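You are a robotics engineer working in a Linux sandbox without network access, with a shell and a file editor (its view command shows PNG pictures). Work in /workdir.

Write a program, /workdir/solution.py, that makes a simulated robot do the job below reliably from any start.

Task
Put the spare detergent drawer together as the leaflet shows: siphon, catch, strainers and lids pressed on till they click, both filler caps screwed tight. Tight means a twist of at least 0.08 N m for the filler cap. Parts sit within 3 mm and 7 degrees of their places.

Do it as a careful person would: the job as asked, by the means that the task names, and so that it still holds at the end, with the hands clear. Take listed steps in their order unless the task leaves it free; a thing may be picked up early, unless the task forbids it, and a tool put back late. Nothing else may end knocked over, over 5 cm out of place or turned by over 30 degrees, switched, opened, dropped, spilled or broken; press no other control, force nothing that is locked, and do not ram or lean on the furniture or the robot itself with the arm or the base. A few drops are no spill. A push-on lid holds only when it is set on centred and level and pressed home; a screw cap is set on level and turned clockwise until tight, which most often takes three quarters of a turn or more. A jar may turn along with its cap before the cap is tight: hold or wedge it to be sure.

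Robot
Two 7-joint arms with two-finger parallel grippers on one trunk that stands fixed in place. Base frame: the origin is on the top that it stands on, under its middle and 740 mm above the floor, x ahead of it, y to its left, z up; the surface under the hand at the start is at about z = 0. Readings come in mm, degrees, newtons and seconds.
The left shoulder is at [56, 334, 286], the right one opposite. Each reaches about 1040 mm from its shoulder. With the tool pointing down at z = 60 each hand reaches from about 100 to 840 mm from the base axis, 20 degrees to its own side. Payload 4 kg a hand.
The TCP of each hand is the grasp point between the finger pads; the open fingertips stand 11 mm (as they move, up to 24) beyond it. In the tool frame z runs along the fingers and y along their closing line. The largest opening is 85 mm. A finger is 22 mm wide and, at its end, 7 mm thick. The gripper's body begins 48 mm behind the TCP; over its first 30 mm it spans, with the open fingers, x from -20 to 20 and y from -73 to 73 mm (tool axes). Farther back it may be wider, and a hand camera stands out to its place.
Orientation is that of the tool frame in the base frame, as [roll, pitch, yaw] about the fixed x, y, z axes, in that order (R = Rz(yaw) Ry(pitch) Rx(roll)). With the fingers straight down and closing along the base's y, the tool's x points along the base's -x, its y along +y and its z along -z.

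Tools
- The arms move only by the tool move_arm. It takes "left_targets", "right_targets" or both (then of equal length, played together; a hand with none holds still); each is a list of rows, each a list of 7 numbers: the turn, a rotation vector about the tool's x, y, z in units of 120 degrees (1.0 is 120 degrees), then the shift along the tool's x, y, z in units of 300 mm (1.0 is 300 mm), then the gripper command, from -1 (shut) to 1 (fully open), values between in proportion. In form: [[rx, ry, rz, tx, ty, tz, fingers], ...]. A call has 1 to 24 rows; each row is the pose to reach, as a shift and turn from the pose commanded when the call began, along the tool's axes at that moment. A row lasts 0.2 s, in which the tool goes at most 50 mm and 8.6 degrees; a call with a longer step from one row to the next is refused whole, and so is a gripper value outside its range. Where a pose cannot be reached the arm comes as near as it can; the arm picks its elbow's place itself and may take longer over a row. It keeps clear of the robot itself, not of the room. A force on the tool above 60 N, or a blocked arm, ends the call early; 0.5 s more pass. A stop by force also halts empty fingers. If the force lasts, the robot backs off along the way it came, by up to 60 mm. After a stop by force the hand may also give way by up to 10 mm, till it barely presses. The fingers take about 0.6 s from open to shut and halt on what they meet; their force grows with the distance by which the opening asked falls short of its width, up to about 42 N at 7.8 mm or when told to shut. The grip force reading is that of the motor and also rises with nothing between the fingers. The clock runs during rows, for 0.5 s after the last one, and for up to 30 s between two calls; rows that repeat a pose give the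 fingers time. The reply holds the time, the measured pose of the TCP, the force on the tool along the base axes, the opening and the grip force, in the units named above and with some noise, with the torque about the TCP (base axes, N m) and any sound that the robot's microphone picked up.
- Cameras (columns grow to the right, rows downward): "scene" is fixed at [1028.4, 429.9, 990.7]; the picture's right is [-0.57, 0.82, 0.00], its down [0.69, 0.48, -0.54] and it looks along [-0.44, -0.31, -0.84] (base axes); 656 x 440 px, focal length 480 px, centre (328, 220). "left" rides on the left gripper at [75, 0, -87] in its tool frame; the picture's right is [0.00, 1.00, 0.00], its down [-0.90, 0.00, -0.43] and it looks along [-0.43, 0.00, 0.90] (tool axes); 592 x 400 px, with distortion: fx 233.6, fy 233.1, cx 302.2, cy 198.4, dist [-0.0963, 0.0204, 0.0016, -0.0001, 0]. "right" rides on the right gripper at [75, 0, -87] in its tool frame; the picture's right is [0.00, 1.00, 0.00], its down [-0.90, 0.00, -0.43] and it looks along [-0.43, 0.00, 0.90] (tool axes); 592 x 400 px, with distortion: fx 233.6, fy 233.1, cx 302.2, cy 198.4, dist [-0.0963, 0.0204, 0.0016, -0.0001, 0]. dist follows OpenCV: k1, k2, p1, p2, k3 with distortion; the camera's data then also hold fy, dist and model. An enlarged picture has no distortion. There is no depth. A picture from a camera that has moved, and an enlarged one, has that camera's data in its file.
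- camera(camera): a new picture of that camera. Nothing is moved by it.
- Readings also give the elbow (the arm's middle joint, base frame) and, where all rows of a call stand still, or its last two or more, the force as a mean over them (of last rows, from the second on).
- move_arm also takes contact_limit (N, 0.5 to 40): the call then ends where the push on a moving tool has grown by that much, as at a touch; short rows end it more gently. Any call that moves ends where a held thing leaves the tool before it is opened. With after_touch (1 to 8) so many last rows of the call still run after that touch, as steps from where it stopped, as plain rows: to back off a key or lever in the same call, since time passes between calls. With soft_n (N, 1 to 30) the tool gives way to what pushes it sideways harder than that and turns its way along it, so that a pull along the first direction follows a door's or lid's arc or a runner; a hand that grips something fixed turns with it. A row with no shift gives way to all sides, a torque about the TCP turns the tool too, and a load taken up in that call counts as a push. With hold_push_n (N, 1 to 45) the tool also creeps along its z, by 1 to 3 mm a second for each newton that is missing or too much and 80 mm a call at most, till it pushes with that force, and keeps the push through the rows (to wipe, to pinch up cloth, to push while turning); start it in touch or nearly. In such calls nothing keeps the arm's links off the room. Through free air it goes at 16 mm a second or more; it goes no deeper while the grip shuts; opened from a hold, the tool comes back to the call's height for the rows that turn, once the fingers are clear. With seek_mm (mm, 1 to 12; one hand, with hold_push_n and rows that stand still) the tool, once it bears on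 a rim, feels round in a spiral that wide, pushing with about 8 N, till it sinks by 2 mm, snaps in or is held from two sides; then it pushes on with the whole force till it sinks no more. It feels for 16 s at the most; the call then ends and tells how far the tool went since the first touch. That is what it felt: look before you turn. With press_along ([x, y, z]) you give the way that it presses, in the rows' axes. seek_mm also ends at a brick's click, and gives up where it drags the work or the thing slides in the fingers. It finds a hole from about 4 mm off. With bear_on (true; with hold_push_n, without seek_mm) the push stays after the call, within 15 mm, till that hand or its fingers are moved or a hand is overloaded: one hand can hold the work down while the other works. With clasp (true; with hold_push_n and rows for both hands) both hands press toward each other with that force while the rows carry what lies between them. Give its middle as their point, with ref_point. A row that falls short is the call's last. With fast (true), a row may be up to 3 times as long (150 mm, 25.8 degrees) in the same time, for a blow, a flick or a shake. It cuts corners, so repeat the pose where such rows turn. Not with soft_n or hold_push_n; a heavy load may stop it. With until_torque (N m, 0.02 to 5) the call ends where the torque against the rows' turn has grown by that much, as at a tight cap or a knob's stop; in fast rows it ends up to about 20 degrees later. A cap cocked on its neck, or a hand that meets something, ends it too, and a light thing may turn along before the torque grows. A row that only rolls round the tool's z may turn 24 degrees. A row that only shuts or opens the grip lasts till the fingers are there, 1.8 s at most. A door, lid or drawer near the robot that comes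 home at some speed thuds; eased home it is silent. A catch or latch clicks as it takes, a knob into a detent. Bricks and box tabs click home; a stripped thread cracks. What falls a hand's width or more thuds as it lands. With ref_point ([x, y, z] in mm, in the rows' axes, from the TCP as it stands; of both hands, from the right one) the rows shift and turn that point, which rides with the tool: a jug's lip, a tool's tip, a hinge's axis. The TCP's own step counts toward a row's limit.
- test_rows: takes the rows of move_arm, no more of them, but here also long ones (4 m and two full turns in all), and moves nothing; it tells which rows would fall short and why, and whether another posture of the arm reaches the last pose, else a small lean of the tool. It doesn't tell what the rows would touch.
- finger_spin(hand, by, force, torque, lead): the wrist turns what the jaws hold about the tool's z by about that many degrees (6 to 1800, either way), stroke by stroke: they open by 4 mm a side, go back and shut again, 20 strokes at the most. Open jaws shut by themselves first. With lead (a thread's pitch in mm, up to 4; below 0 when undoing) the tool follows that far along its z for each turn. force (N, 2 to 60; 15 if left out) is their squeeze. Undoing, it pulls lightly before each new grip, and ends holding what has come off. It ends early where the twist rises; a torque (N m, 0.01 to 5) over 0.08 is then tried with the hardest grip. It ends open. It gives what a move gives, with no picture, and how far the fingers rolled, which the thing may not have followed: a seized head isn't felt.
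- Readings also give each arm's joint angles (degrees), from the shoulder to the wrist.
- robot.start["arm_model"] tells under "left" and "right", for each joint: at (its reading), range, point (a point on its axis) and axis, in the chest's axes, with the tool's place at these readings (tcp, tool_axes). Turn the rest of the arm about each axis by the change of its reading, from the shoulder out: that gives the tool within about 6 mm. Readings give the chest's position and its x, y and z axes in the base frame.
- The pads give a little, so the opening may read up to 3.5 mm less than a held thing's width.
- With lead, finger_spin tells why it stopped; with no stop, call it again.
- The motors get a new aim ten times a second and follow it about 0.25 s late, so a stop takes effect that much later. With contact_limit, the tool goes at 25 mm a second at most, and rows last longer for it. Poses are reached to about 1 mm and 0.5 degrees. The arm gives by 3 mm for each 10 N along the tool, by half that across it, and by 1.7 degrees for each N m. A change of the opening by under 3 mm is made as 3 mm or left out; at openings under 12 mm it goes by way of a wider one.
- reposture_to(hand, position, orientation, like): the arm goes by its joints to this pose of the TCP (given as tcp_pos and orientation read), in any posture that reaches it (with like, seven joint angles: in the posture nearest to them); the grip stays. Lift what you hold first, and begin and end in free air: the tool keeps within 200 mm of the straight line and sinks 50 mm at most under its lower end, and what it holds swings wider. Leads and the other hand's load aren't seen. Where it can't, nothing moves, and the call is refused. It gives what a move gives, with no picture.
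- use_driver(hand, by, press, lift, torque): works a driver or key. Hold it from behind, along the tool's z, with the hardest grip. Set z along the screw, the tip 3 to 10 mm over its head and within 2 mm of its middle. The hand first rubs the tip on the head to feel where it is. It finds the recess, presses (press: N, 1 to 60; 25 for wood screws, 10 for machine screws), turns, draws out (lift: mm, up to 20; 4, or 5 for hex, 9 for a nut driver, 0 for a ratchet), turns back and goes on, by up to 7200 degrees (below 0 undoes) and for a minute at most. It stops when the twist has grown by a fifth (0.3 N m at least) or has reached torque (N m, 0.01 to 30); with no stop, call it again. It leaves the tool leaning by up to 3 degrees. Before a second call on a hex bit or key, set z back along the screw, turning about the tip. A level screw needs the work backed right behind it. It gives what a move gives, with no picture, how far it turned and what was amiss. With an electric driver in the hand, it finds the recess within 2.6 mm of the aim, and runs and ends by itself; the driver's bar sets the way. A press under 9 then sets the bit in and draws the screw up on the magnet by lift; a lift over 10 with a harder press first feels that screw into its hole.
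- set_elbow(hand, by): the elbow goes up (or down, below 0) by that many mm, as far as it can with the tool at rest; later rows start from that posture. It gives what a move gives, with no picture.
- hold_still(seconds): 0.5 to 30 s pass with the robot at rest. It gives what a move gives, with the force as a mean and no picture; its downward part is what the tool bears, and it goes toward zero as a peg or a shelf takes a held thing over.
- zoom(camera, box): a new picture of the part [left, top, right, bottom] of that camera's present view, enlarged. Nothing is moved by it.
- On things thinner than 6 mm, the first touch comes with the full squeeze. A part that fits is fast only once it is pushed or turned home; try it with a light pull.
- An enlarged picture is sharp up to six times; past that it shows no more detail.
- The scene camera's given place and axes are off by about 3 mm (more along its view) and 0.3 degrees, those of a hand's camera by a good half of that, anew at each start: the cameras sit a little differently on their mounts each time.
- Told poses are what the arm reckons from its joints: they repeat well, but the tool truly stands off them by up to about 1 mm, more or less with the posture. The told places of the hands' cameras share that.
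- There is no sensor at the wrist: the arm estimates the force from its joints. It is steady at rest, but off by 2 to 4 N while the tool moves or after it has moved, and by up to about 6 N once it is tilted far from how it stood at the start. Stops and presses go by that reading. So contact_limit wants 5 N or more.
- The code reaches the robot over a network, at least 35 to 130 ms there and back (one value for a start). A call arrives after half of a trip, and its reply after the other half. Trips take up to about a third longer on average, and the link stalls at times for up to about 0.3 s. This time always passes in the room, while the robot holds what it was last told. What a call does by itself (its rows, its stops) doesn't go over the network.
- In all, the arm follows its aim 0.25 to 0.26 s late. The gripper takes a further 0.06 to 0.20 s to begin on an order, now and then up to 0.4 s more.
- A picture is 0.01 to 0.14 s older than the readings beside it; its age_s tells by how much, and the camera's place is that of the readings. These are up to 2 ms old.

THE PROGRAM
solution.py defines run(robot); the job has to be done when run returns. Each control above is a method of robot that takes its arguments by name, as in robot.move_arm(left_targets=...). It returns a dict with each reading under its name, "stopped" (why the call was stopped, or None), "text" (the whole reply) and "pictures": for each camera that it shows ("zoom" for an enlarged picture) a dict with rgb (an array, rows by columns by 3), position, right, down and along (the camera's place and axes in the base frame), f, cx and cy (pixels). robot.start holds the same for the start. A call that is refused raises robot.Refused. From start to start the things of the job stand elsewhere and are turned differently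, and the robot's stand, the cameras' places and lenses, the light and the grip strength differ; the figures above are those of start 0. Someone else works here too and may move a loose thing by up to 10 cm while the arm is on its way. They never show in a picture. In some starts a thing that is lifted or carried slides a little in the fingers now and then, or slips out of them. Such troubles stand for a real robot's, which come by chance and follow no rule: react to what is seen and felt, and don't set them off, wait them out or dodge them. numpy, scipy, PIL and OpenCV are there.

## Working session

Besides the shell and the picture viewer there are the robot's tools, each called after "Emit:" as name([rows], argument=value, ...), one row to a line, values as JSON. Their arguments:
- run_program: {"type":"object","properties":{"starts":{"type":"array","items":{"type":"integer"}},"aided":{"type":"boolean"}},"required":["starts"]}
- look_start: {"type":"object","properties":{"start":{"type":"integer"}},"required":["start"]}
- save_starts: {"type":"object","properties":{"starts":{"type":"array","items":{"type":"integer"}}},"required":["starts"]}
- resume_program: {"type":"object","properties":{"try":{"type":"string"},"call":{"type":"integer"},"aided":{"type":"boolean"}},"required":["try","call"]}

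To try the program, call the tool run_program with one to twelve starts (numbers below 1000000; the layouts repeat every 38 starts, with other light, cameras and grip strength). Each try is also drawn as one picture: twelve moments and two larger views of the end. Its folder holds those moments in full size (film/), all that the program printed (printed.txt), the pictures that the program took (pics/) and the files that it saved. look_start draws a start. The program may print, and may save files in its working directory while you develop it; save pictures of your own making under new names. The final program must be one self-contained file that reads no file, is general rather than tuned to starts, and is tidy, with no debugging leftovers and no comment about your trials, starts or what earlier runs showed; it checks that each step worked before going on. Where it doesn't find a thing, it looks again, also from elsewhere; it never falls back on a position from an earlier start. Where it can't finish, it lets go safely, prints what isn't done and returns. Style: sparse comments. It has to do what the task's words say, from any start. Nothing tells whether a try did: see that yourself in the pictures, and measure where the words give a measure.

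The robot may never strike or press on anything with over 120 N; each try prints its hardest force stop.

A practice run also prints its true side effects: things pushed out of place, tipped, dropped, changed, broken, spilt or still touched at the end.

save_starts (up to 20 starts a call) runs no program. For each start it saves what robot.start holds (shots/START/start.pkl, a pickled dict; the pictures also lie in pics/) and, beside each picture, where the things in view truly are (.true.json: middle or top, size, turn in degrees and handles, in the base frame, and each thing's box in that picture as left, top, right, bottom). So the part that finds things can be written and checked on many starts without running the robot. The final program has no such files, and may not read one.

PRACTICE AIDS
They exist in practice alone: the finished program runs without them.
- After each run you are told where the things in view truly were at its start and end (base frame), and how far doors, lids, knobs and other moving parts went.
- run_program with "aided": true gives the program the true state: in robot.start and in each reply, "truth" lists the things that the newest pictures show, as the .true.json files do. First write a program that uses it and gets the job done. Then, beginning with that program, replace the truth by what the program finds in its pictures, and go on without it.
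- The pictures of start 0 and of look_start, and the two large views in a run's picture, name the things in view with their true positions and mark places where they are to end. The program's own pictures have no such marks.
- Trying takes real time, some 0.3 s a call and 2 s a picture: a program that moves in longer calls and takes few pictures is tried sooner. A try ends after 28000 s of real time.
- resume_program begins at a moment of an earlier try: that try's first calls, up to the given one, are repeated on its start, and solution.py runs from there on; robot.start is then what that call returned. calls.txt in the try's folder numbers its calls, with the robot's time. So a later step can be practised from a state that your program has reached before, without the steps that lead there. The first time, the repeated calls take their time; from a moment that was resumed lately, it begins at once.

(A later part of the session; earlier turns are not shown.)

```bash
cd /workdir && export OPENBLAS_NUM_THREADS=1; sed -i "s/if t is None or c\['step'\]=='low' or views\[0\].f>300: return None/t=t or dict(centre=[0,0,0],tilt=0)\n    if c['step']=='low' or views[0].f>300: return None/" dev/rescan.py; time python3 dev/rescan.py /tmp/r0.pkl; python3 dev/rescore.py /tmp/r0.pkl 2; cp src/g_search.py /tmp/g_old.py; cat > /tmp/p.py <<'E'
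exec(open('dev/sub.py').read())
sub('src/g_search.py',
"""        samples.append(np.where(seen[:, None], kind.tint(view.colours(pixels, 1.5)), np.nan))
""","""        if vessel and kind.tint is white and vessel.kind.tint is cream:  # a lit wall stands out from the floor, too
            floor = view.sees(view.on_level(pixels.reshape(-1, 2), 6), [(vessel.shape, vessel.T)]).reshape(-1, 2)
            seen &= floor[:, 0] | ~floor[:, 1]
        samples.append(np.where(seen[:, None], kind.tint(view.colours(pixels, 1.5)), np.nan))
""")
E
python3 /tmp/p.py; python3 dev/build.py; python3 dev/rescan.py /tmp/r1.pkl; python3 dev/rescore.py /tmp/r1.pkl 2
```

```text
24 t17 s filler  ([1, 2, 1], 178, 0.92) 0 | 68 t15 s filler  ([-1, -2, 0], 178, 0.84) 0 | 69 t15 t filler  ([1, 0, 1], 179, 1.66) 0 | 75 t31 s straine ([170, -20, 17], 95, 0.2) 90 | 96 t20 s straine ([-58, 445, 67], 71, 0.27) 0 | 97 t20 s straine ([-31, 191, 77], 95, 0.42) 0 | 99 t20 s straine ([-15, -4, 27], 25, 0.66) 87 | 101 t20 s straine ([-1, 1, 19], 89, 0.47) 87 | 102 t14 s straine ([-2, -1, 13], 93, 0.67) 87 | 103 t14 s straine ([1, 0, 36], 94, 0.24) 87 | 104 t14 s straine ([2, -9, 27], 67, 0.32) 87 | multiprocessing.pool.RemoteTraceback: 
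"""
Traceback (most recent call last):
  File "/workdir/dev/rescan.py", line 22, in one
    c=CASES[i]; job,hand,part,views,t=setup(c); t0=time.process_time()
                                      ~~~~~^^^
  File "/workdir/dev/rescan.py", line 6, in setup
    views=[View(pic(c['run'],n),hand.mount,balance=hand.balance) for n in c['zooms']]
                ~~~^^^^^^^^^^^^
  File "<string>", line 17, in pic
KeyError: 933
"""

The above exception was the direct cause of the following exception:

Traceback (most recent call last):
  File "/workdir/dev/rescan.py", line 35, in <module>
    with Pool(2) as P: R=[r for r in P.map(one,ids,4) if r]
                                     ~~~~~^^^^^^^^^^^
KeyError: 933

real	1m43.039s
user	2m56.589s
sys	0m3.191s
Traceback (most recent call last):
  File "/workdir/dev/rescore.py", line 4, in <module>
    c=C[r[0]]
      ~^^^^^^
IndexError: list index out of range
multiprocessing.pool.RemoteTraceback: 
"""
Traceback (most recent call last):
  File "/workdir/dev/rescan.py", line 22, in one
    c=CASES[i]; job,hand,part,views,t=setup(c); t0=time.process_time()
                                      ~~~~~^^^
  File "/workdir/dev/rescan.py", line 6, in setup
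    views=[View(pic(c['run'],n),hand.mount,balance=hand.balance) for n in c['zooms']]
                ~~~^^^^^^^^^^^^
  File "<string>", line 17, in pic
KeyError: 854
"""

The above exception was the direct cause of the following exception:

Traceback (most recent call last):
  File "/workdir/dev/rescan.py", line 35, in <module>
    with Pool(2) as P: R=[r for r in P.map(one,ids,4) if r]
                                     ~~~~~^^^^^^^^^^^
KeyError: 854
Traceback (most recent call last):
  File "/workdir/dev/rescore.py", line 4, in <module>
    c=C[r[0]]
      ~^^^^^^
IndexError: list index out of range
```

```bash
cd /workdir && export OPENBLAS_NUM_THREADS=1; cat > /tmp/g.py <<'E'
exec(open('/workdir/dev/rescan.py').read().split("if __name__")[0])
new=stands_out; s=open('/tmp/g_old.py').read(); exec(s[s.index('def stands_out'):s.index('def hollowness')]); old=stands_out
def one(i):
    c=CASES[i]
    if any(n not in picmap(c['run']) for n in c['zooms']): return None
    job,hand,part,views,t=setup(c)
    if views[0].f>300: return None
    if c['step']=='search' and part.known and part.trust>0.4: part.forget()
    job.scan(hand,views[0],[part])
    if not part.known: return (i,None)
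    return (i,part.T,views.index(part.glimpses[-1][0]),part.worth,np.linalg.norm(part.middle-t['centre']) if t else 999)
from multiprocessing import Pool
with Pool(2) as P: R=[r for r in P.map(one,range(len(CASES)),2) if r]
pickle.dump(R,open('/tmp/r0.pkl','wb')); print(len(R))
E
cat > /tmp/h.py <<'E'
exec(open('/tmp/g.py').read().split('def one')[0])
last=None
for r in pickle.load(open('/tmp/r0.pkl','rb')):
    c=CASES[r[0]]; k=c['run'][-11:]+' '+c['part'][:6]
    if k!=last: print('\n',k,end=': '); last=k
    if r[1] is None: print('-',end=' '); continue
    job,hand,part,views,t=setup(c); part.forget(); a=(part.kind,r[1],[views[r[2]]],job.room.screens([part]),job.vessel_round(part,r[1]))
    print(('T' if r[4]<8 else 'F')+'%.2f>%.2f'%(r[3],r[3]*new(*a)/max(old(*a),1e-3)),end=' ')
E
time python3 /tmp/g.py; python3 /tmp/h.py
```

```text
22

 /078_start3 strain: F0.31>0.31 T0.27>0.27 F0.43>0.43 F0.31>0.31 F0.24>0.23 
 078_start20 strain: - - - - F0.35>0.35 F0.36>0.36 
 078_start14 strain: - T0.25>0.25 - - - - - - - T0.34>0.34 - 
real	1m38.543s
user	3m4.495s
sys	0m1.651s
```

```bash
cd /workdir && export OPENBLAS_NUM_THREADS=1; for r in runs/0[4-7]*; do n=$(ls $r/pics 2>/dev/null | wc -l); [ $n -gt 5 ] && echo -n "${r#runs/} "; done; echo; cat > /tmp/h2.py <<'E'
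exec(open('/tmp/g.py').read().split('def one')[0])
exec(open('/workdir/dev/replay.py').read().split('Sight.identify=_ident')[1])
ims=[]
for r in pickle.load(open('/tmp/r0.pkl','rb')):
    if r[1] is None: continue
    c=CASES[r[0]]; job,hand,part,views,t=setup(c); part.forget(); T=r[1]; view=views[r[2]]; v=job.vessel_round(part,T); kind=part.kind
    print(apply(inverse(job.tray.T),apply(T,part.shape.middle)),v and v.name,r[3])
    others=job.room.screens([part]); beside=[(s,a) for s,a in others if not v or s is not v.shape]
    pairs=apply(T,probes(kind.coloured,apply(inverse(T),view.eye),3*(2.2 if v else .7),40)); px=view.project(pairs)
    seen=view.sees(pairs[:,0],others)&view.sees(view.on_level(px[:,1],pairs[:,1,2].min()-1),beside)
    fl=view.sees(view.on_level(px.reshape(-1,2),6),[(job.tray.shape,job.tray.T)]).reshape(-1,2)
    im=_draw(view,[])
    for p,s,f in zip(px,seen,fl):
        if s:
            for k in(0,1): cv2.circle(im,tuple(int(x) for x in p[k]),2,[(0,0,255),(255,0,0)][k] if f[k] else [(0,255,255),(0,255,0)][k],-1)
    m=view.project(apply(T,part.shape.middle)); ims.append(cv2.resize(cv2.getRectSubPix(im,(200,200),tuple(map(float,m))),(400,400)))
sheet(ims,4,.8)
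E
python3 /tmp/h2.py
```

```text
069_start570 069_start571 069_start572 069_start573 069_start574 069_start575 069_start576 069_start577 069_start578 069_start579 069_start580 069_start581 070_start20 070_start3 070_start581 070_start7 071_start12 071_start20 071_start30 071_start5 071_start581 071_start7 072_start12 072_start20 072_start30 072_start5 072_start581 072_start8 073_start12 073_start16 073_start25 073_start30 073_start34 073_start581 074_start582 074_start583 074_start584 074_start585 074_start586 074_start587 074_start588 074_start589 074_start590 074_start591 074_start592 074_start593 075_start584 076_start584 078_start14 078_start20 078_start3 
[60.8 84.8 13.6] tray 0.3136652036347965
[171.5 -67.4  24.1] None 0.2666253716339381
[195.8 -56.4   9.1] None 0.429499974387217
[61.1 88.5  9.9] tray 0.3092809398725512
[78.7 87.3 27.7] tray 0.24174827251075956
[56.9 91.4 12.7] tray 0.3543549014747569
[60.2 90.3 21.9] tray 0.35986033870319906
[ 115.9 -196.    24.1] None 0.25319261491330447
[ 117.3 -197.8   24.1] None 0.3359623311852943
```

View /tmp/m.png

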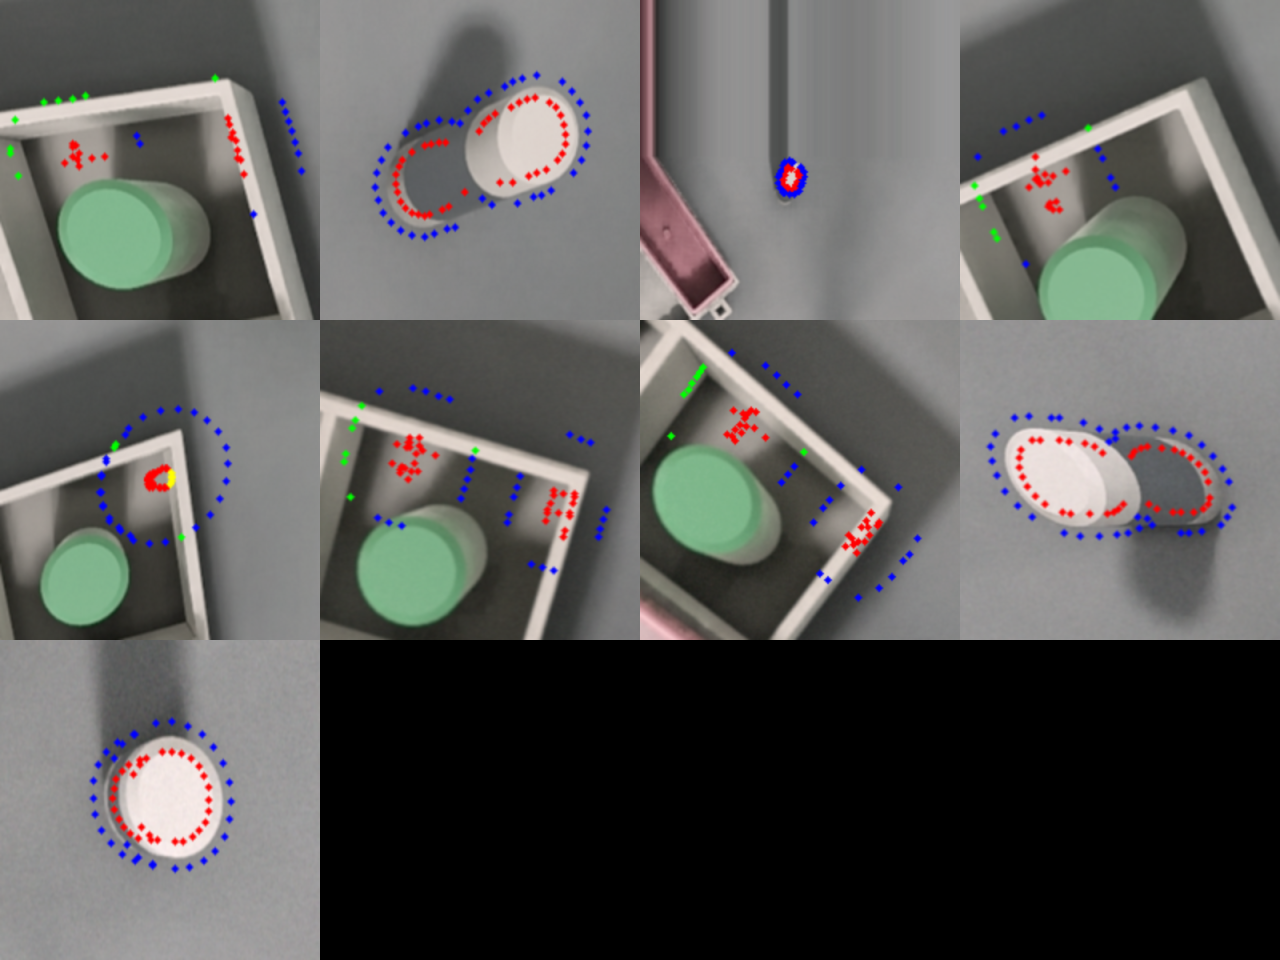

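```bash
cd /workdir && export OPENBLAS_NUM_THREADS=1; cp /tmp/g_old.py src/g_search.py; python3 dev/build.py; cat > /tmp/h3.py <<'E'
exec(open('/tmp/g.py').read().split('def one')[0])
import re
def fitgap(job,part,T):
    nudged=np.array([shifted(T,s) for s in table_grid(1.5,(-9,10),(-9,10))+3*Z])
    return part.shape.boxes.at(nudged).gap(job.room.obstacles(part,clutter=False)).max()
for r in pickle.load(open('/tmp/r0.pkl','rb')):
    if r[1] is None: continue
    c=CASES[r[0]]; job,hand,part,views,t=setup(c)
    if job.vessel_round(part,r[1]): print('F',fitgap(job,part,r[1]).round(1))
for f in sorted(glob.glob('runs/0[3-7]*/log.txt')):
    out=[]
    for l in open(f):
        m=re.search(r'#(\d+) (take|drag|get_out) ((strainer|filler cap) of the \w+ (tank|lid))',l)
        if not m: continue
        p=f[:-7]+f'state{int(m[1]):04d}.pkl'
        if not os.path.exists(p): continue
        st=pickle.load(open(p,'rb'))[0]
        if not any(d.get('name')==m[3] and d.get('tumbled') and d.get('local') is not None for d in st): continue
        job=state(p); part=next(x for x in job.parts if x.name==m[3])
        if job.vessel_round(part,part.T) is job.tray: out.append(f'{m[3][0]}{apply(inverse(job.tray.T),part.middle).round().astype(int).tolist()} {fitgap(job,part,part.T):.1f}')
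    if out: print(f[5:-8],*out[:5])
E
python3 /tmp/h3.py
```

```text
F -2.9
F -3.6
F -2.7
F -2.3
F -2.6
051_start25 s[-13, 45, 13] 2.8
053_start13 f[19, 65, 39] 6.3 f[-84, 80, 31] -3.4
053_start17 s[-4, -44, 28] 3.0 s[-6, -43, 28] 3.0 f[9, -76, 26] 1.4 f[3, -75, 21] 2.9 f[24, -100, 25] -0.9
053_start29 s[63, 92, 13] -2.4
053_start5 f[24, 57, 24] 4.9
053_start9 s[1, 41, 13] 3.0 f[77, 59, 21] -2.7 f[-14, 55, 19] -0.1 f[-9, -78, 23] 0.8 f[78, 60, 35] -3.1
054_start11 s[-8, 35, 13] 3.0 f[8, -100, 35] -1.3
054_start15 f[-36, 99, 24] -4.8
054_start23 f[-82, 3, 25] -6.7
054_start31 f[33, 95, 31] -5.3
063_start531 s[4, 20, 39] 6.6 s[13, 37, 13] 2.9
078_start20 s[61, 91, 13] -2.2 s[61, 91, 13] -2.2
078_start3 s[60, 88, 11] -4.2
```

```bash
cd /workdir && export OPENBLAS_NUM_THREADS=1; cat > /tmp/p.py <<'E'
exec(open('dev/sub.py').read())
sub('src/h_sight.py',
"""self.room.screens([thing]), vessel)
        return found
""","""self.room.screens([thing]), vessel)
        if vessel is self.tray and thing.kind.tint is white:  # where it has no room, it is only a patch of light
            nudged = np.array([shifted(found.T, step + 3 * Z) for step in table_grid(1.5, (-9, 10), (-9, 10))])
            found.worth *= 1 if thing.shape.boxes.at(nudged).gap(self.room.obstacles(thing)).max() > -1 else 0.4
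        return found
""")
sub('src/f_plan.py',
"""        worth[space <= -0.5 * radius] = -np.inf
""","""        worth += np.random.default_rng(self.failures).uniform(0, 25 * self.failures, len(spots))
        worth[space <= -0.5 * radius] = -np.inf
""")
E
python3 /tmp/p.py; python3 dev/build.py; cat > /tmp/t.py <<'E'
exec(open('/workdir/dev/replay.py').read())
job=state('runs/078_start20/state0562.pkl'); p=job.parts[4]
for k in range(9):
    leg=Planner(job.room,p,k).next_leg(True); print(k,leg.cost.round(),leg.target[:3,3] if leg.target is not None else None)
E
python3 /tmp/t.py; time python3 /tmp/g.py; python3 /tmp/h.py
```

```text
0 16.0 [ 140. -140.    0.]
1 16.0 [ 140. -140.    0.]
2 16.0 [ 140. -160.    0.]
3 16.0 [ 140. -140.    0.]
4 17.0 [ 120. -140.    0.]
5 16.0 [ 120. -160.    0.]
6 17.0 [ 160. -140.    0.]
7 16.0 [ 160. -140.    0.]
8 17.0 [ 160. -180.    0.]
22

 /078_start3 strain: - T0.27>0.27 F0.43>0.43 - - 
 078_start20 strain: - - - - - - 
 078_start14 strain: - T0.25>0.25 - - - - - - - T0.34>0.34 - 
real	1m17.723s
user	2m30.306s
sys	0m1.180s
```

```bash
cd /workdir && export OPENBLAS_NUM_THREADS=1; cat > /tmp/p.py <<'E'
exec(open('dev/sub.py').read())
sub('src/f_plan.py',
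"""        worth += np.random.default_rng(self.failures).uniform(0, 25 * self.failures, len(spots))
""","",
"""        for spot, rest in itertools.product(self.free_spots(obstacles, part.shape.reach, 3), rests):
""","""        passed_over = max(part.mishaps - 2, 0) % 3 * part.carried  # something unseen may lie on the best spots
        spots = list(self.free_spots(obstacles, part.shape.reach, 3))[passed_over:]
        for spot, rest in itertools.product(spots, rests):
""")
E
python3 /tmp/p.py; python3 dev/build.py; cat > /tmp/t.py <<'E'
exec(open('/workdir/dev/replay.py').read())
job=state('runs/078_start20/state0562.pkl'); p=job.parts[4]
for k in range(6):
    p.mishaps=k
    leg=Planner(job.room,p,k).next_leg(True); print(k,leg.cost.round(),leg.target[:3,3] if leg.target is not None else None)
E
python3 /tmp/t.py; awk 'length>120' solution.py; rm -rf /tmp/src_079; cp -r src /tmp/src_079; cp solution.py /tmp/solution_079.py; grep -n "open(\|pickle\|print(" solution.py; df -h /workdir | tail -1
```

```text
0 16.0 [ 140. -140.    0.]
1 16.0 [ 140. -140.    0.]
2 16.0 [ 140. -140.    0.]
3 1.0 None
4 1.0 None
5 16.0 [ 140. -140.    0.]
2504:        print(f'Stopped: {trouble}.')
2507:    print('Not done: ' + ', '.join(undone) + '.' if undone else 'The drawer is put together.')
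/dev/vda        252G   11G   71G  14% /
```

```bash
cd /workdir && cat > /tmp/p.py <<'E'
exec(open('dev/sub.py').read())
sub('src/f_plan.py',"part.shape.reach, 3))[passed_over:]","part.shape.reach, 3 + passed_over))[passed_over:]")
sub('src/i_job.py',
"""            self.follow(part, place is not None and planner.carry_near(place) or planner.next_leg(by_table=True))
""","""            leg = place is not None and planner.carry_near(place) or planner.next_leg(by_table=True)
            if leg.target is None and not leg.meeting:
                raise Trouble(f'there is no room to put the {part.name} aside')
            self.follow(part, leg)
""")
E
python3 /tmp/p.py; python3 dev/build.py; awk 'length>120' solution.py; rm -rf /tmp/src_079; cp -r src /tmp/src_079; cp solution.py /tmp/solution_079.py; python3 -c "exec(open('solution.py').read())"; tail -3 solution.py
```

```text
    job.withdraw()
    undone = [part.name for part in job.parts if not part.fast] + ['a joint that popped open'] * job.has_popped()
    print('Not done: ' + ', '.join(undone) + '.' if undone else 'The drawer is put together.')
```

Emit:
run_program(starts=[594,595,596,597,598,599,600,601,602,603,604,605])

```text
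start 594: the program ran to its end; ended at 1052 s after 806 calls; force stops 0; side effects: none; picture: runs/079_start594/film.png
truly, at the start (base frame, mm): detergent drawer tray middle [308.0, 10.0, 23.0], turned -92.0 degrees; powder flap middle [189.0, 370.0, 32.0], turned 176.0 degrees; drawer front middle [423.0, -190.0, 37.0], turned -90.0 degrees; detergent tank middle [262.0, 151.0, 30.0], turned -90.0 degrees; softener tank middle [222.0, -124.0, 30.0], turned -89.0 degrees; siphon cap middle [106.0, -75.0, 11.0], turned -177.0 degrees; release catch middle [512.0, 20.0, 9.0], turned -81.0 degrees; strainer middle [125.0, 260.0, 9.0], turned -179.0 degrees; detergent tank lid middle [289.0, 273.0, 11.0], turned 95.0 degrees; filler cap middle [492.0, 332.0, 8.0], turned -132.0 degrees; strainer middle [496.0, -80.0, 9.0], turned 66.0 degrees; softener tank lid middle [293.0, -222.0, 11.0], turned -79.0 degrees; filler cap middle [265.0, -351.0, 8.0], turned 127.0 degrees; catch block middle [428.0, 330.0, 9.0], turned -90.0 degrees; leaflet middle [674.0, 27.0, 133.0], turned -90.0 degrees
truly, at the end (base frame, mm): detergent drawer tray middle [302.0, -1.0, 23.0], turned -99.0 degrees; powder flap middle [300.0, -1.0, 36.0], turned 81.0 degrees; drawer front middle [188.0, 16.0, 38.0], turned -99.0 degrees; detergent tank middle [318.0, 53.0, 34.0], turned -99.0 degrees; softener tank middle [275.0, -54.0, 34.0], turned -100.0 degrees; siphon cap middle [372.0, -69.0, 36.0], turned 81.0 degrees; release catch middle [398.0, -16.0, 45.0], turned 81.0 degrees; detergent tank lid middle [318.0, 53.0, 69.0], turned 81.0 degrees; filler cap middle [318.0, 53.0, 78.0], turned -22.0 degrees; strainer middle [275.0, -54.0, 32.0], turned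 -105.0 degrees; softener tank lid middle [275.0, -54.0, 69.0], turned -100.0 degrees; filler cap middle [275.0, -54.0, 78.0], turned 42.0 degrees; catch block middle [428.0, 330.0, 9.0], turned -90.0 degrees
The drawer is put together.

start 595: the program ran to its end; ended at 833 s after 622 calls; force stops 0; side effects: none; picture: runs/079_start595/film.png
truly, at the start (base frame, mm): detergent drawer tray middle [325.0, 0.0, 23.0], turned -90.0 degrees; powder flap middle [338.0, 378.0, 32.0], turned 4.0 degrees; drawer front middle [435.0, -227.0, 37.0], turned 16.0 degrees; detergent tank middle [304.0, 150.0, 30.0], turned -90.0 degrees; softener tank middle [422.0, -441.0, 30.0], turned -74.0 degrees; siphon cap middle [267.0, -230.0, 11.0], turned 138.0 degrees; release catch middle [395.0, 274.0, 9.0], turned 69.0 degrees; strainer middle [469.0, 132.0, 9.0], turned 80.0 degrees; detergent tank lid middle [255.0, 277.0, 11.0], turned -83.0 degrees; strainer middle [459.0, -134.0, 9.0], turned 69.0 degrees; softener tank lid middle [248.0, -133.0, 11.0], turned 95.0 degrees; filler cap middle [510.0, -331.0, 8.0], turned -170.0 degrees; leaflet middle [615.0, 80.0, 133.0], turned -89.0 degrees; catch block middle [428.0, 330.0, 9.0], turned -90.0 degrees; plastic cup middle [648.0, -620.0, 50.0], turned -90.0 degrees
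truly, at the end (base frame, mm): detergent drawer tray middle [327.0, 10.0, 23.0], turned -95.0 degrees; powder flap middle [325.0, 10.0, 36.0], turned -95.0 degrees; drawer front middle [212.0, 19.0, 38.0], turned -95.0 degrees; detergent tank middle [339.0, 66.0, 34.0], turned -95.0 degrees; softener tank middle [305.0, -44.0, 34.0], turned -95.0 degrees; siphon cap middle [403.0, -52.0, 36.0], turned -154.0 degrees; release catch middle [424.0, 3.0, 45.0], turned -95.0 degrees; strainer middle [339.0, 66.0, 32.0], turned 85.0 degrees; detergent tank lid middle [339.0, 66.0, 69.0], turned -95.0 degrees; filler cap middle [339.0, 66.0, 78.0], turned 176.0 degrees; strainer middle [305.0, -44.0, 32.0], turned 85.0 degrees; softener tank lid middle [305.0, -44.0, 69.0], turned 85.0 degrees; filler cap middle [305.0, -44.0, 78.0], turned 19.0 degrees; leaflet middle [615.0, 80.0, 133.0], turned -89.0 degrees; catch block middle [428.0, 330.0, 9.0], turned -90.0 degrees; dish brush middle [648.0, 530.0, 20.0], turned -82.0 degrees
The drawer is put together.

start 596: the program ran to its end; ended at 853 s after 676 calls; force stops 0; side effects: none; picture: runs/079_start596/film.png
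truly, at the start (base frame, mm): detergent drawer tray middle [346.0, 99.0, 23.0], turned -97.0 degrees; powder flap middle [484.0, 227.0, 32.0], turned -4.0 degrees; drawer front middle [431.0, -289.0, 37.0], turned -103.0 degrees; detergent tank middle [288.0, 250.0, 30.0], turned -84.0 degrees; softener tank middle [259.0, -49.0, 30.0], turned -93.0 degrees; siphon cap middle [444.0, -125.0, 11.0], turned 45.0 degrees; release catch middle [161.0, 387.0, 9.0], turned 68.0 degrees; strainer middle [181.0, 510.0, 9.0], turned 82.0 degrees; detergent tank lid middle [320.0, 328.0, 11.0], turned -89.0 degrees; filler cap middle [311.0, 452.0, 8.0], turned 42.0 degrees; strainer middle [349.0, -186.0, 9.0], turned -170.0 degrees; softener tank lid middle [205.0, -151.0, 11.0], turned -91.0 degrees; filler cap middle [310.0, -343.0, 8.0], turned 36.0 degrees; catch block middle [428.0, 430.0, 9.0], turned -90.0 degrees; dish brush middle [648.0, 630.0, 20.0], turned -82.0 degrees; leaflet middle [645.0, 106.0, 133.0], turned -84.0 degrees
truly, at the end (base frame, mm): detergent drawer tray middle [337.0, 89.0, 23.0], turned -101.0 degrees; powder flap middle [335.0, 89.0, 36.0], turned -101.0 degrees; drawer front middle [223.0, 110.0, 38.0], turned -101.0 degrees; detergent tank middle [356.0, 143.0, 34.0], turned -101.0 degrees; softener tank middle [309.0, 37.0, 34.0], turned -101.0 degrees; siphon cap middle [405.0, 19.0, 36.0], turned 169.0 degrees; release catch middle [432.0, 71.0, 45.0], turned 79.0 degrees; detergent tank lid middle [356.0, 143.0, 69.0], turned -101.0 degrees; filler cap middle [356.0, 143.0, 78.0], turned -166.0 degrees; softener tank lid middle [309.0, 37.0, 69.0], turned -101.0 degrees; filler cap middle [309.0, 37.0, 78.0], turned -110.0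 degrees; catch block middle [428.0, 430.0, 9.0], turned -90.0 degrees; leaflet middle [645.0, 106.0, 133.0], turned -84.0 degrees; dish brush middle [648.0, 630.0, 20.0], turned -82.0 degrees
The drawer is put together.

start 597: the program ran to its end; ended at 787 s after 633 calls; force stops 0; side effects: none; picture: runs/079_start597/film.png
truly, at the start (base frame, mm): detergent drawer tray middle [325.0, 100.0, 23.0], turned -90.0 degrees; powder flap middle [137.0, 432.0, 32.0], turned -56.0 degrees; drawer front middle [423.0, -90.0, 37.0], turned -90.0 degrees; detergent tank middle [126.0, 112.0, 30.0], turned -24.0 degrees; softener tank middle [230.0, -41.0, 30.0], turned -96.0 degrees; siphon cap middle [493.0, -230.0, 11.0], turned 113.0 degrees; release catch middle [253.0, 276.0, 9.0], turned -66.0 degrees; strainer middle [209.0, 483.0, 9.0], turned -162.0 degrees; detergent tank lid middle [395.0, 273.0, 11.0], turned -94.0 degrees; filler cap middle [376.0, 553.0, 8.0], turned 88.0 degrees; strainer middle [72.0, -104.0, 9.0], turned 32.0 degrees; softener tank lid middle [303.0, -176.0, 11.0], turned -95.0 degrees; filler cap middle [278.0, -282.0, 8.0], turned -157.0 degrees; dish brush middle [648.0, 630.0, 20.0], turned -82.0 degrees; catch block middle [428.0, 430.0, 9.0], turned -90.0 degrees; leaflet middle [628.0, 99.0, 133.0], turned -87.0 degrees
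truly, at the end (base frame, mm): detergent drawer tray middle [315.0, 105.0, 23.0], turned -99.0 degrees; powder flap middle [313.0, 104.0, 36.0], turned -99.0 degrees; drawer front middle [201.0, 124.0, 38.0], turned -99.0 degrees; detergent tank middle [331.0, 159.0, 34.0], turned -99.0 degrees; softener tank middle [288.0, 52.0, 34.0], turned -100.0 degrees; siphon cap middle [384.0, 36.0, 36.0], turned 170.0 degrees; release catch middle [410.0, 89.0, 45.0], turned 81.0 degrees; detergent tank lid middle [331.0, 159.0, 69.0], turned -99.0 degrees; filler cap middle [331.0, 159.0, 78.0], turned -102.0 degrees; softener tank lid middle [288.0, 52.0, 69.0], turned -100.0 degrees; filler cap middle [288.0, 52.0, 78.0], turned 42.0 degrees; leaflet middle [628.0, 99.0, 133.0], turned -87.0 degrees; catch block middle [428.0, 430.0, 9.0], turned -90.0 degrees
The drawer is put together.

start 598: the program ran to its end; ended at 1244 s after 895 calls; force stops 0; side effects: none; picture: runs/079_start598/film.png
truly, at the start (base frame, mm): detergent drawer tray middle [269.0, -337.0, 23.0], turned -94.0 degrees; powder flap middle [59.0, -84.0, 32.0], turned -124.0 degrees; drawer front middle [448.0, -380.0, 37.0], turned -98.0 degrees; detergent tank middle [269.0, -186.0, 30.0], turned -79.0 degrees; softener tank middle [306.0, -579.0, 30.0], turned 157.0 degrees; siphon cap middle [159.0, -705.0, 11.0], turned 19.0 degrees; release catch middle [355.0, -105.0, 9.0], turned 18.0 degrees; strainer middle [-17.0, -86.0, 9.0], turned 87.0 degrees; detergent tank lid middle [210.0, 61.0, 11.0], turned -26.0 degrees; filler cap middle [22.0, -199.0, 8.0], turned 98.0 degrees; strainer middle [279.0, -766.0, 9.0], turned 7.0 degrees; softener tank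 lid middle [78.0, -591.0, 11.0], turned -145.0 degrees; filler cap middle [444.0, -708.0, 8.0], turned 169.0 degrees; catch block middle [378.0, -20.0, 9.0], turned -90.0 degrees; leaflet middle [610.0, -320.0, 133.0], turned -90.0 degrees; dish brush middle [598.0, 180.0, 20.0], turned -82.0 degrees
truly, at the end (base frame, mm): detergent drawer tray middle [278.0, -327.0, 23.0], turned -127.0 degrees; powder flap middle [277.0, -326.0, 36.0], turned -127.0 degrees; drawer front middle [186.0, -259.0, 38.0], turned -127.0 degrees; detergent tank middle [319.0, -287.0, 34.0], turned -127.0 degrees; softener tank middle [231.0, -362.0, 34.0], turned -127.0 degrees; siphon cap middle [309.0, -420.0, 36.0], turned -156.0 degrees; release catch middle [356.0, -385.0, 45.0], turned 53.0 degrees; detergent tank lid middle [319.0, -287.0, 69.0], turned -127.0 degrees; filler cap middle [319.0, -287.0, 78.0], turned -44.0 degrees; softener tank lid middle [231.0, -362.0, 69.0], turned -127.0 degrees; filler cap middle [231.0, -362.0, 78.0], turned 112.0 degrees; catch block middle [378.0, -20.0, 9.0], turned -90.0 degrees; leaflet middle [610.0, -320.0, 133.0], turned -90.0 degrees
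The drawer is put together.

start 599: the program ran to its end; ended at 983 s after 752 calls; force stops 0; side effects: none; picture: runs/079_start599/film.png
truly, at the start (base frame, mm): detergent drawer tray middle [289.0, 268.0, 23.0], turned -87.0 degrees; powder flap middle [544.0, 557.0, 32.0], turned -159.0 degrees; drawer front middle [396.0, 66.0, 37.0], turned 74.0 degrees; detergent tank middle [356.0, 448.0, 30.0], turned -117.0 degrees; softener tank middle [113.0, 111.0, 30.0], turned 98.0 degrees; siphon cap middle [309.0, 12.0, 11.0], turned -69.0 degrees; release catch middle [427.0, 608.0, 9.0], turned 16.0 degrees; strainer middle [136.0, 613.0, 9.0], turned -136.0 degrees; detergent tank lid middle [10.0, 508.0, 11.0], turned -41.0 degrees; filler cap middle [207.0, 414.0, 8.0], turned 22.0 degrees; strainer middle [339.0, -119.0, 9.0], turned 78.0 degrees; softener tank lid middle [171.0, -158.0, 11.0], turned -169.0 degrees; filler cap middle [248.0, -149.0, 8.0], turned 52.0 degrees; catch block middle [378.0, 580.0, 9.0], turned -90.0 degrees; leaflet middle [566.0, 282.0, 133.0], turned -90.0 degrees; dish brush middle [598.0, 780.0, 20.0], turned -82.0 degrees
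truly, at the end (base frame, mm): detergent drawer tray middle [291.0, 253.0, 23.0], turned -98.0 degrees; powder flap middle [289.0, 254.0, 36.0], turned 81.0 degrees; drawer front middle [177.0, 270.0, 38.0], turned -98.0 degrees; detergent tank middle [307.0, 308.0, 34.0], turned -98.0 degrees; softener tank middle [265.0, 200.0, 34.0], turned 81.0 degrees; siphon cap middle [362.0, 186.0, 36.0], turned 81.0 degrees; release catch middle [387.0, 239.0, 45.0], turned 82.0 degrees; detergent tank lid middle [307.0, 308.0, 69.0], turned -98.0 degrees; filler cap middle [307.0, 308.0, 78.0], turned -98.0 degrees; softener tank lid middle [265.0, 200.0, 69.0], turned -99.0 degrees; filler cap middle [265.0, 200.0, 78.0], turned 36.0 degrees; leaflet middle [566.0, 282.0, 133.0], turned -90.0 degrees; catch block middle [378.0, 580.0, 9.0], turned -90.0 degrees
The drawer is put together.

start 600: the program ran to its end; ended at 956 s after 713 calls; force stops 0; side effects: none; picture: runs/079_start600/film.png
truly, at the start (base frame, mm): detergent drawer tray middle [325.0, 0.0, 23.0], turned -90.0 degrees; powder flap middle [236.0, 366.0, 32.0], turned -120.0 degrees; drawer front middle [475.0, -89.0, 37.0], turned -94.0 degrees; detergent tank middle [330.0, 154.0, 30.0], turned -88.0 degrees; softener tank middle [194.0, -195.0, 30.0], turned -34.0 degrees; siphon cap middle [387.0, -327.0, 11.0], turned 120.0 degrees; release catch middle [558.0, 163.0, 9.0], turned 103.0 degrees; detergent tank lid middle [276.0, 264.0, 11.0], turned 108.0 degrees; filler cap middle [505.0, 301.0, 8.0], turned -136.0 degrees; strainer middle [153.0, -321.0, 9.0], turned -74.0 degrees; softener tank lid middle [361.0, -214.0, 11.0], turned 122.0 degrees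; filler cap middle [284.0, -412.0, 8.0], turned 46.0 degrees; leaflet middle [651.0, -88.0, 133.0], turned -93.0 degrees; catch block middle [428.0, 330.0, 9.0], turned -90.0 degrees
truly, at the end (base frame, mm): detergent drawer tray middle [341.0, -6.0, 23.0], turned -99.0 degrees; powder flap middle [339.0, -5.0, 36.0], turned 81.0 degrees; drawer front middle [227.0, 13.0, 38.0], turned -99.0 degrees; detergent tank middle [358.0, 49.0, 34.0], turned -99.0 degrees; softener tank middle [314.0, -58.0, 34.0], turned -100.0 degrees; siphon cap middle [411.0, -74.0, 36.0], turned -160.0 degrees; release catch middle [436.0, -21.0, 45.0], turned 82.0 degrees; detergent tank lid middle [358.0, 49.0, 69.0], turned 81.0 degrees; filler cap middle [358.0, 49.0, 78.0], turned 36.0 degrees; softener tank lid middle [314.0, -58.0, 69.0], turned 80.0 degrees; filler cap middle [314.0, -58.0, 78.0], turned -144.0 degrees; leaflet middle [651.0, -88.0, 133.0], turned -93.0 degrees; catch block middle [428.0, 330.0, 9.0], turned -90.0 degrees; dish brush middle [648.0, 530.0, 20.0], turned -82.0 degrees
The drawer is put together.

start 601: the program ran to its end; ended at 960 s after 706 calls; force stops 0; side effects: none; picture: runs/079_start601/film.png
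truly, at the start (base frame, mm): detergent drawer tray middle [309.0, -77.0, 23.0], turned -92.0 degrees; powder flap middle [91.0, 35.0, 32.0], turned 48.0 degrees; drawer front middle [473.0, -158.0, 37.0], turned 92.0 degrees; detergent tank middle [460.0, 94.0, 30.0], turned -180.0 degrees; softener tank middle [212.0, -236.0, 30.0], turned 97.0 degrees; siphon cap middle [100.0, -227.0, 11.0], turned 114.0 degrees; release catch middle [315.0, 102.0, 9.0], turned 30.0 degrees; strainer middle [219.0, 45.0, 9.0], turned -178.0 degrees; detergent tank lid middle [169.0, 222.0, 11.0], turned 103.0 degrees; filler cap middle [414.0, 287.0, 8.0], turned 8.0 degrees; strainer middle [360.0, -223.0, 9.0], turned -99.0 degrees; softener tank lid middle [402.0, -511.0, 11.0], turned 58.0 degrees; filler cap middle [309.0, -310.0, 8.0], turned -16.0 degrees; leaflet middle [645.0, -150.0, 133.0], turned -91.0 degrees; catch block middle [428.0, 230.0, 9.0], turned -90.0 degrees; dish brush middle [648.0, 430.0, 20.0], turned -82.0 degrees
truly, at the end (base frame, mm): detergent drawer tray middle [303.0, -83.0, 23.0], turned -100.0 degrees; powder flap middle [301.0, -83.0, 36.0], turned 80.0 degrees; drawer front middle [189.0, -63.0, 38.0], turned -100.0 degrees; detergent tank middle [320.0, -28.0, 34.0], turned -100.0 degrees; softener tank middle [275.0, -135.0, 34.0], turned 80.0 degrees; siphon cap middle [372.0, -152.0, 36.0], turned -27.0 degrees; release catch middle [398.0, -99.0, 45.0], turned 80.0 degrees; detergent tank lid middle [320.0, -28.0, 69.0], turned 80.0 degrees; filler cap middle [320.0, -28.0, 78.0], turned 162.0 degrees; softener tank lid middle [275.0, -135.0, 69.0], turned -100.0 degrees; filler cap middle [275.0, -135.0, 78.0], turned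 139.0 degrees; catch block middle [428.0, 230.0, 9.0], turned -90.0 degrees
The drawer is put together.

start 602: the program ran to its end; ended at 818 s after 658 calls; force stops 0; side effects: none; picture: runs/079_start602/film.png
truly, at the start (base frame, mm): detergent drawer tray middle [395.0, -156.0, 23.0], turned -37.0 degrees; powder flap middle [61.0, 114.0, 32.0], turned 74.0 degrees; drawer front middle [440.0, -561.0, 37.0], turned 81.0 degrees; detergent tank middle [242.0, -100.0, 30.0], turned -48.0 degrees; softener tank middle [455.0, -366.0, 30.0], turned -36.0 degrees; siphon cap middle [551.0, -246.0, 11.0], turned 147.0 degrees; release catch middle [110.0, -246.0, 9.0], turned 21.0 degrees; strainer middle [210.0, -274.0, 9.0], turned 120.0 degrees; detergent tank lid middle [210.0, -17.0, 11.0], turned -40.0 degrees; filler cap middle [138.0, 32.0, 8.0], turned 111.0 degrees; strainer middle [298.0, -317.0, 9.0], turned 135.0 degrees; softener tank lid middle [697.0, -419.0, 11.0], turned 74.0 degrees; filler cap middle [379.0, -467.0, 8.0], turned -109.0 degrees; leaflet middle [565.0, 16.0, 133.0], turned -46.0 degrees; catch block middle [211.0, 112.0, 9.0], turned -45.0 degrees
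truly, at the end (base frame, mm): detergent drawer tray middle [392.0, -158.0, 23.0], turned -45.0 degrees; powder flap middle [390.0, -159.0, 36.0], turned -45.0 degrees; drawer front middle [310.0, -240.0, 38.0], turned -45.0 degrees; detergent tank middle [357.0, -113.0, 34.0], turned -45.0 degrees; softener tank middle [419.0, -211.0, 34.0], turned -45.0 degrees; siphon cap middle [488.0, -141.0, 36.0], turned -150.0 degrees; release catch middle [460.0, -90.0, 45.0], turned 136.0 degrees; strainer middle [357.0, -113.0, 32.0], turned -30.0 degrees; detergent tank lid middle [357.0, -113.0, 69.0], turned -45.0 degrees; filler cap middle [357.0, -113.0, 78.0], turned -86.0 degrees; strainer middle [419.0, -211.0, 32.0], turned 164.0 degrees; softener tank lid middle [419.0, -211.0, 69.0], turned 135.0 degrees; filler cap middle [419.0, -211.0, 78.0], turned 87.0 degrees; catch block middle [211.0, 112.0, 9.0], turned -45.0 degrees; leaflet middle [565.0, 16.0, 133.0], turned -46.0 degrees; dish brush middle [225.0, 409.0, 20.0], turned -37.0 degrees
The drawer is put together.

start 603: the program ran to its end; ended at 926 s after 710 calls; force stops 0; side effects: none; picture: runs/079_start603/film.png
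truly, at the start (base frame, mm): detergent drawer tray middle [284.0, -197.0, 23.0], turned -86.0 degrees; powder flap middle [92.0, -14.0, 32.0], turned 42.0 degrees; drawer front middle [411.0, -520.0, 37.0], turned 13.0 degrees; detergent tank middle [326.0, -35.0, 30.0], turned -87.0 degrees; softener tank middle [299.0, -344.0, 30.0], turned -86.0 degrees; siphon cap middle [254.0, -503.0, 11.0], turned -97.0 degrees; release catch middle [212.0, 192.0, 9.0], turned -61.0 degrees; strainer middle [222.0, 113.0, 9.0], turned -72.0 degrees; detergent tank lid middle [304.0, 38.0, 11.0], turned -90.0 degrees; filler cap middle [161.0, -13.0, 8.0], turned 17.0 degrees; strainer middle [240.0, -620.0, 9.0], turned 3.0 degrees; softener tank lid middle [159.0, -429.0, 11.0], turned -165.0 degrees; filler cap middle [479.0, -316.0, 8.0], turned -124.0 degrees; catch block middle [428.0, 130.0, 9.0], turned -90.0 degrees; leaflet middle [646.0, -120.0, 133.0], turned -87.0 degrees; dish brush middle [648.0, 330.0, 20.0], turned -82.0 degrees
truly, at the end (base frame, mm): detergent drawer tray middle [300.0, -221.0, 23.0], turned -104.0 degrees; powder flap middle [298.0, -219.0, 36.0], turned 76.0 degrees; drawer front middle [188.0, -193.0, 38.0], turned -104.0 degrees; detergent tank middle [322.0, -167.0, 34.0], turned -104.0 degrees; softener tank middle [270.0, -271.0, 34.0], turned -104.0 degrees; siphon cap middle [364.0, -294.0, 36.0], turned 77.0 degrees; release catch middle [394.0, -244.0, 45.0], turned -103.0 degrees; detergent tank lid middle [322.0, -167.0, 69.0], turned -104.0 degrees; filler cap middle [322.0, -167.0, 78.0], turned -132.0 degrees; softener tank lid middle [270.0, -271.0, 69.0], turned -104.0 degrees; filler cap middle [270.0, -271.0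, 78.0], turned 41.0 degrees; catch block middle [428.0, 130.0, 9.0], turned -90.0 degrees; leaflet middle [646.0, -120.0, 133.0], turned -87.0 degrees; dish brush middle [648.0, 330.0, 20.0], turned -82.0 degrees
The drawer is put together.

start 604: the program ran to its end; ended at 1493 s after 1159 calls; force stops 0; side effects: none; picture: runs/079_start604/film.png
truly, at the start (base frame, mm): detergent drawer tray middle [309.0, 122.0, 23.0], turned -89.0 degrees; powder flap middle [90.0, 421.0, 32.0], turned 9.0 degrees; drawer front middle [443.0, -232.0, 37.0], turned -85.0 degrees; detergent tank middle [319.0, 270.0, 30.0], turned -91.0 degrees; softener tank middle [146.0, -105.0, 30.0], turned 96.0 degrees; siphon cap middle [274.0, -28.0, 11.0], turned 103.0 degrees; release catch middle [499.0, 174.0, 9.0], turned -57.0 degrees; strainer middle [192.0, 519.0, 9.0], turned -169.0 degrees; detergent tank lid middle [334.0, 343.0, 11.0], turned -92.0 degrees; filler cap middle [409.0, 537.0, 8.0], turned -82.0 degrees; strainer middle [118.0, 11.0, 9.0], turned -99.0 degrees; softener tank lid middle [309.0, -294.0, 11.0], turned 172.0 degrees; filler cap middle [119.0, -256.0, 8.0], turned -159.0 degrees; catch block middle [428.0, 430.0, 9.0], turned -90.0 degrees; dish brush middle [648.0, 630.0, 20.0], turned -82.0 degrees; leaflet middle [646.0, 178.0, 133.0], turned -87.0 degrees
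truly, at the end (base frame, mm): detergent drawer tray middle [311.0, 122.0, 23.0], turned -103.0 degrees; powder flap middle [309.0, 122.0, 36.0], turned -102.0 degrees; drawer front middle [199.0, 148.0, 38.0], turned -103.0 degrees; detergent tank middle [331.0, 175.0, 34.0], turned -103.0 degrees; softener tank middle [281.0, 72.0, 34.0], turned 77.0 degrees; siphon cap middle [377.0, 50.0, 36.0], turned -12.0 degrees; release catch middle [406.0, 101.0, 45.0], turned -102.0 degrees; detergent tank lid middle [331.0, 175.0, 69.0], turned -103.0 degrees; filler cap middle [331.0, 175.0, 78.0], turned 40.0 degrees; softener tank lid middle [281.0, 72.0, 69.0], turned -103.0 degrees; filler cap middle [281.0, 72.0, 78.0], turned 84.0 degrees; leaflet middle [646.0, 178.0, 133.0], turned -87.0 degrees; catch block middle [428.0, 430.0, 9.0], turned -90.0 degrees
The drawer is put together.

start 605: the program ran to its end; ended at 822 s after 636 calls; force stops 0; side effects: none; picture: runs/079_start605/film.png
truly, at the start (base frame, mm): detergent drawer tray middle [315.0, -98.0, 23.0], turned -3.0 degrees; powder flap middle [372.0, 90.0, 32.0], turned 162.0 degrees; drawer front middle [159.0, -447.0, 37.0], turned 159.0 degrees; detergent tank middle [257.0, 305.0, 30.0], turned -83.0 degrees; softener tank middle [122.0, -80.0, 30.0], turned 24.0 degrees; siphon cap middle [303.0, -546.0, 11.0], turned -173.0 degrees; release catch middle [470.0, 197.0, 9.0], turned -4.0 degrees; strainer middle [443.0, 260.0, 9.0], turned 132.0 degrees; detergent tank lid middle [205.0, 157.0, 11.0], turned 71.0 degrees; filler cap middle [445.0, 131.0, 8.0], turned 90.0 degrees; strainer middle [142.0, -257.0, 9.0], turned 85.0 degrees; softener tank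 lid middle [317.0, -311.0, 11.0], turned -97.0 degrees; filler cap middle [452.0, -286.0, 8.0], turned -129.0 degrees; leaflet middle [604.0, -203.0, 133.0], turned -90.0 degrees; dish brush middle [598.0, 380.0, 20.0], turned -82.0 degrees; catch block middle [378.0, 180.0, 9.0], turned -90.0 degrees
truly, at the end (base frame, mm): detergent drawer tray middle [329.0, -90.0, 23.0], turned -14.0 degrees; powder flap middle [328.0, -92.0, 36.0], turned 167.0 degrees; drawer front middle [302.0, -202.0, 38.0], turned -14.0 degrees; detergent tank middle [276.0, -69.0, 34.0], turned 166.0 degrees; softener tank middle [379.0, -121.0, 34.0], turned -14.0 degrees; release catch middle [352.0, 5.0, 45.0], turned 167.0 degrees; strainer middle [379.0, -121.0, 32.0], turned 151.0 degrees; detergent tank lid middle [276.0, -69.0, 69.0], turned -14.0 degrees; filler cap middle [276.0, -69.0, 78.0], turned -119.0 degrees; softener tank lid middle [379.0, -121.0, 69.0], turned 166.0 degrees; filler cap middle [379.0, -121.0, 78.0], turned 82.0 degrees; leaflet middle [604.0, -203.0, 133.0], turned -90.0 degrees; catch block middle [378.0, 180.0, 9.0], turned -90.0 degrees
The drawer is put together.
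```

```bash
cd /workdir; cmp solution.py runs/079_start605/solution.py && echo "same as run 079"; awk 'length>120' solution.py | wc -l; grep -n "^import\|^from\|open(\|pickle\|print(\|truth" solution.py; cat /tmp/caps.py | head -20; for s in $(seq 594 605); do echo -n "$s: "; awk '{c[$4]++} END{for(k in c) printf "%s=%d ",k,c[k]; print ""}' runs/079_start$s/calls.txt; done; head -3 runs/079_start604/calls.txt; grep -vc "s \(zoom\|move_arm\|reposture_to\|finger_spin\)$" runs/079_start604/calls.txt
```

```text
same as run 079
0
7:import contextlib
8:import functools
9:import itertools
10:import types
12:import cv2
13:import numpy as np
14:from scipy.ndimage import gaussian_filter1d
15:from scipy.sparse.csgraph import dijkstra
16:from scipy.spatial import ConvexHull, Delaunay
17:from scipy.spatial.transform import Rotation
2507:        print(f'Stopped: {trouble}.')
2510:    print('Not done: ' + ', '.join(undone) + '.' if undone else 'The drawer is put together.')
import sys,glob,re
for r in sorted(sum([glob.glob(f'/workdir/runs/{a}_*') for a in sys.argv[1:]],[])):
    out=[];n=0
    for l in open(r+'/log.txt'):
        if ' screw ' in l: out.append(' |')
        m=re.search(r"finger_spin (.*?)\{.*rolled': (\d+).*strokes': (\d+)",l)
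        if m: out.append(f" {m[2]}{'T' if 'twist' in m[1] else '?' if m[1].strip() else ''}/{m[3]}")
        if ' is_tight ' in l: out.append(' t'); n=1
        elif n and 'hold=15' in l: out.append('.')
        elif 'hold=1 ' in l: n=0
    print(r[-12:],''.join(out))
594: zoom=348 finger_spin=8 move_arm=373 reposture_to=75 
595: zoom=286 finger_spin=8 move_arm=276 reposture_to=51 
596: zoom=324 finger_spin=7 move_arm=281 reposture_to=64 
597: zoom=300 finger_spin=8 move_arm=269 reposture_to=56 
598: zoom=392 finger_spin=12 move_arm=397 reposture_to=92 
599: zoom=352 finger_spin=8 move_arm=312 reposture_to=80 
600: zoom=313 finger_spin=8 move_arm=322 reposture_to=70 
601: zoom=344 finger_spin=8 move_arm=286 reposture_to=67 
602: zoom=306 finger_spin=8 move_arm=283 reposture_to=60 
603: zoom=309 finger_spin=9 move_arm=327 reposture_to=65 
604: zoom=390 finger_spin=9 move_arm=678 reposture_to=78 
605: zoom=291 finger_spin=8 move_arm=281 reposture_to=56 
1 1.6 s move_arm
2 1.7 s zoom
3 1.8 s zoom
0
```

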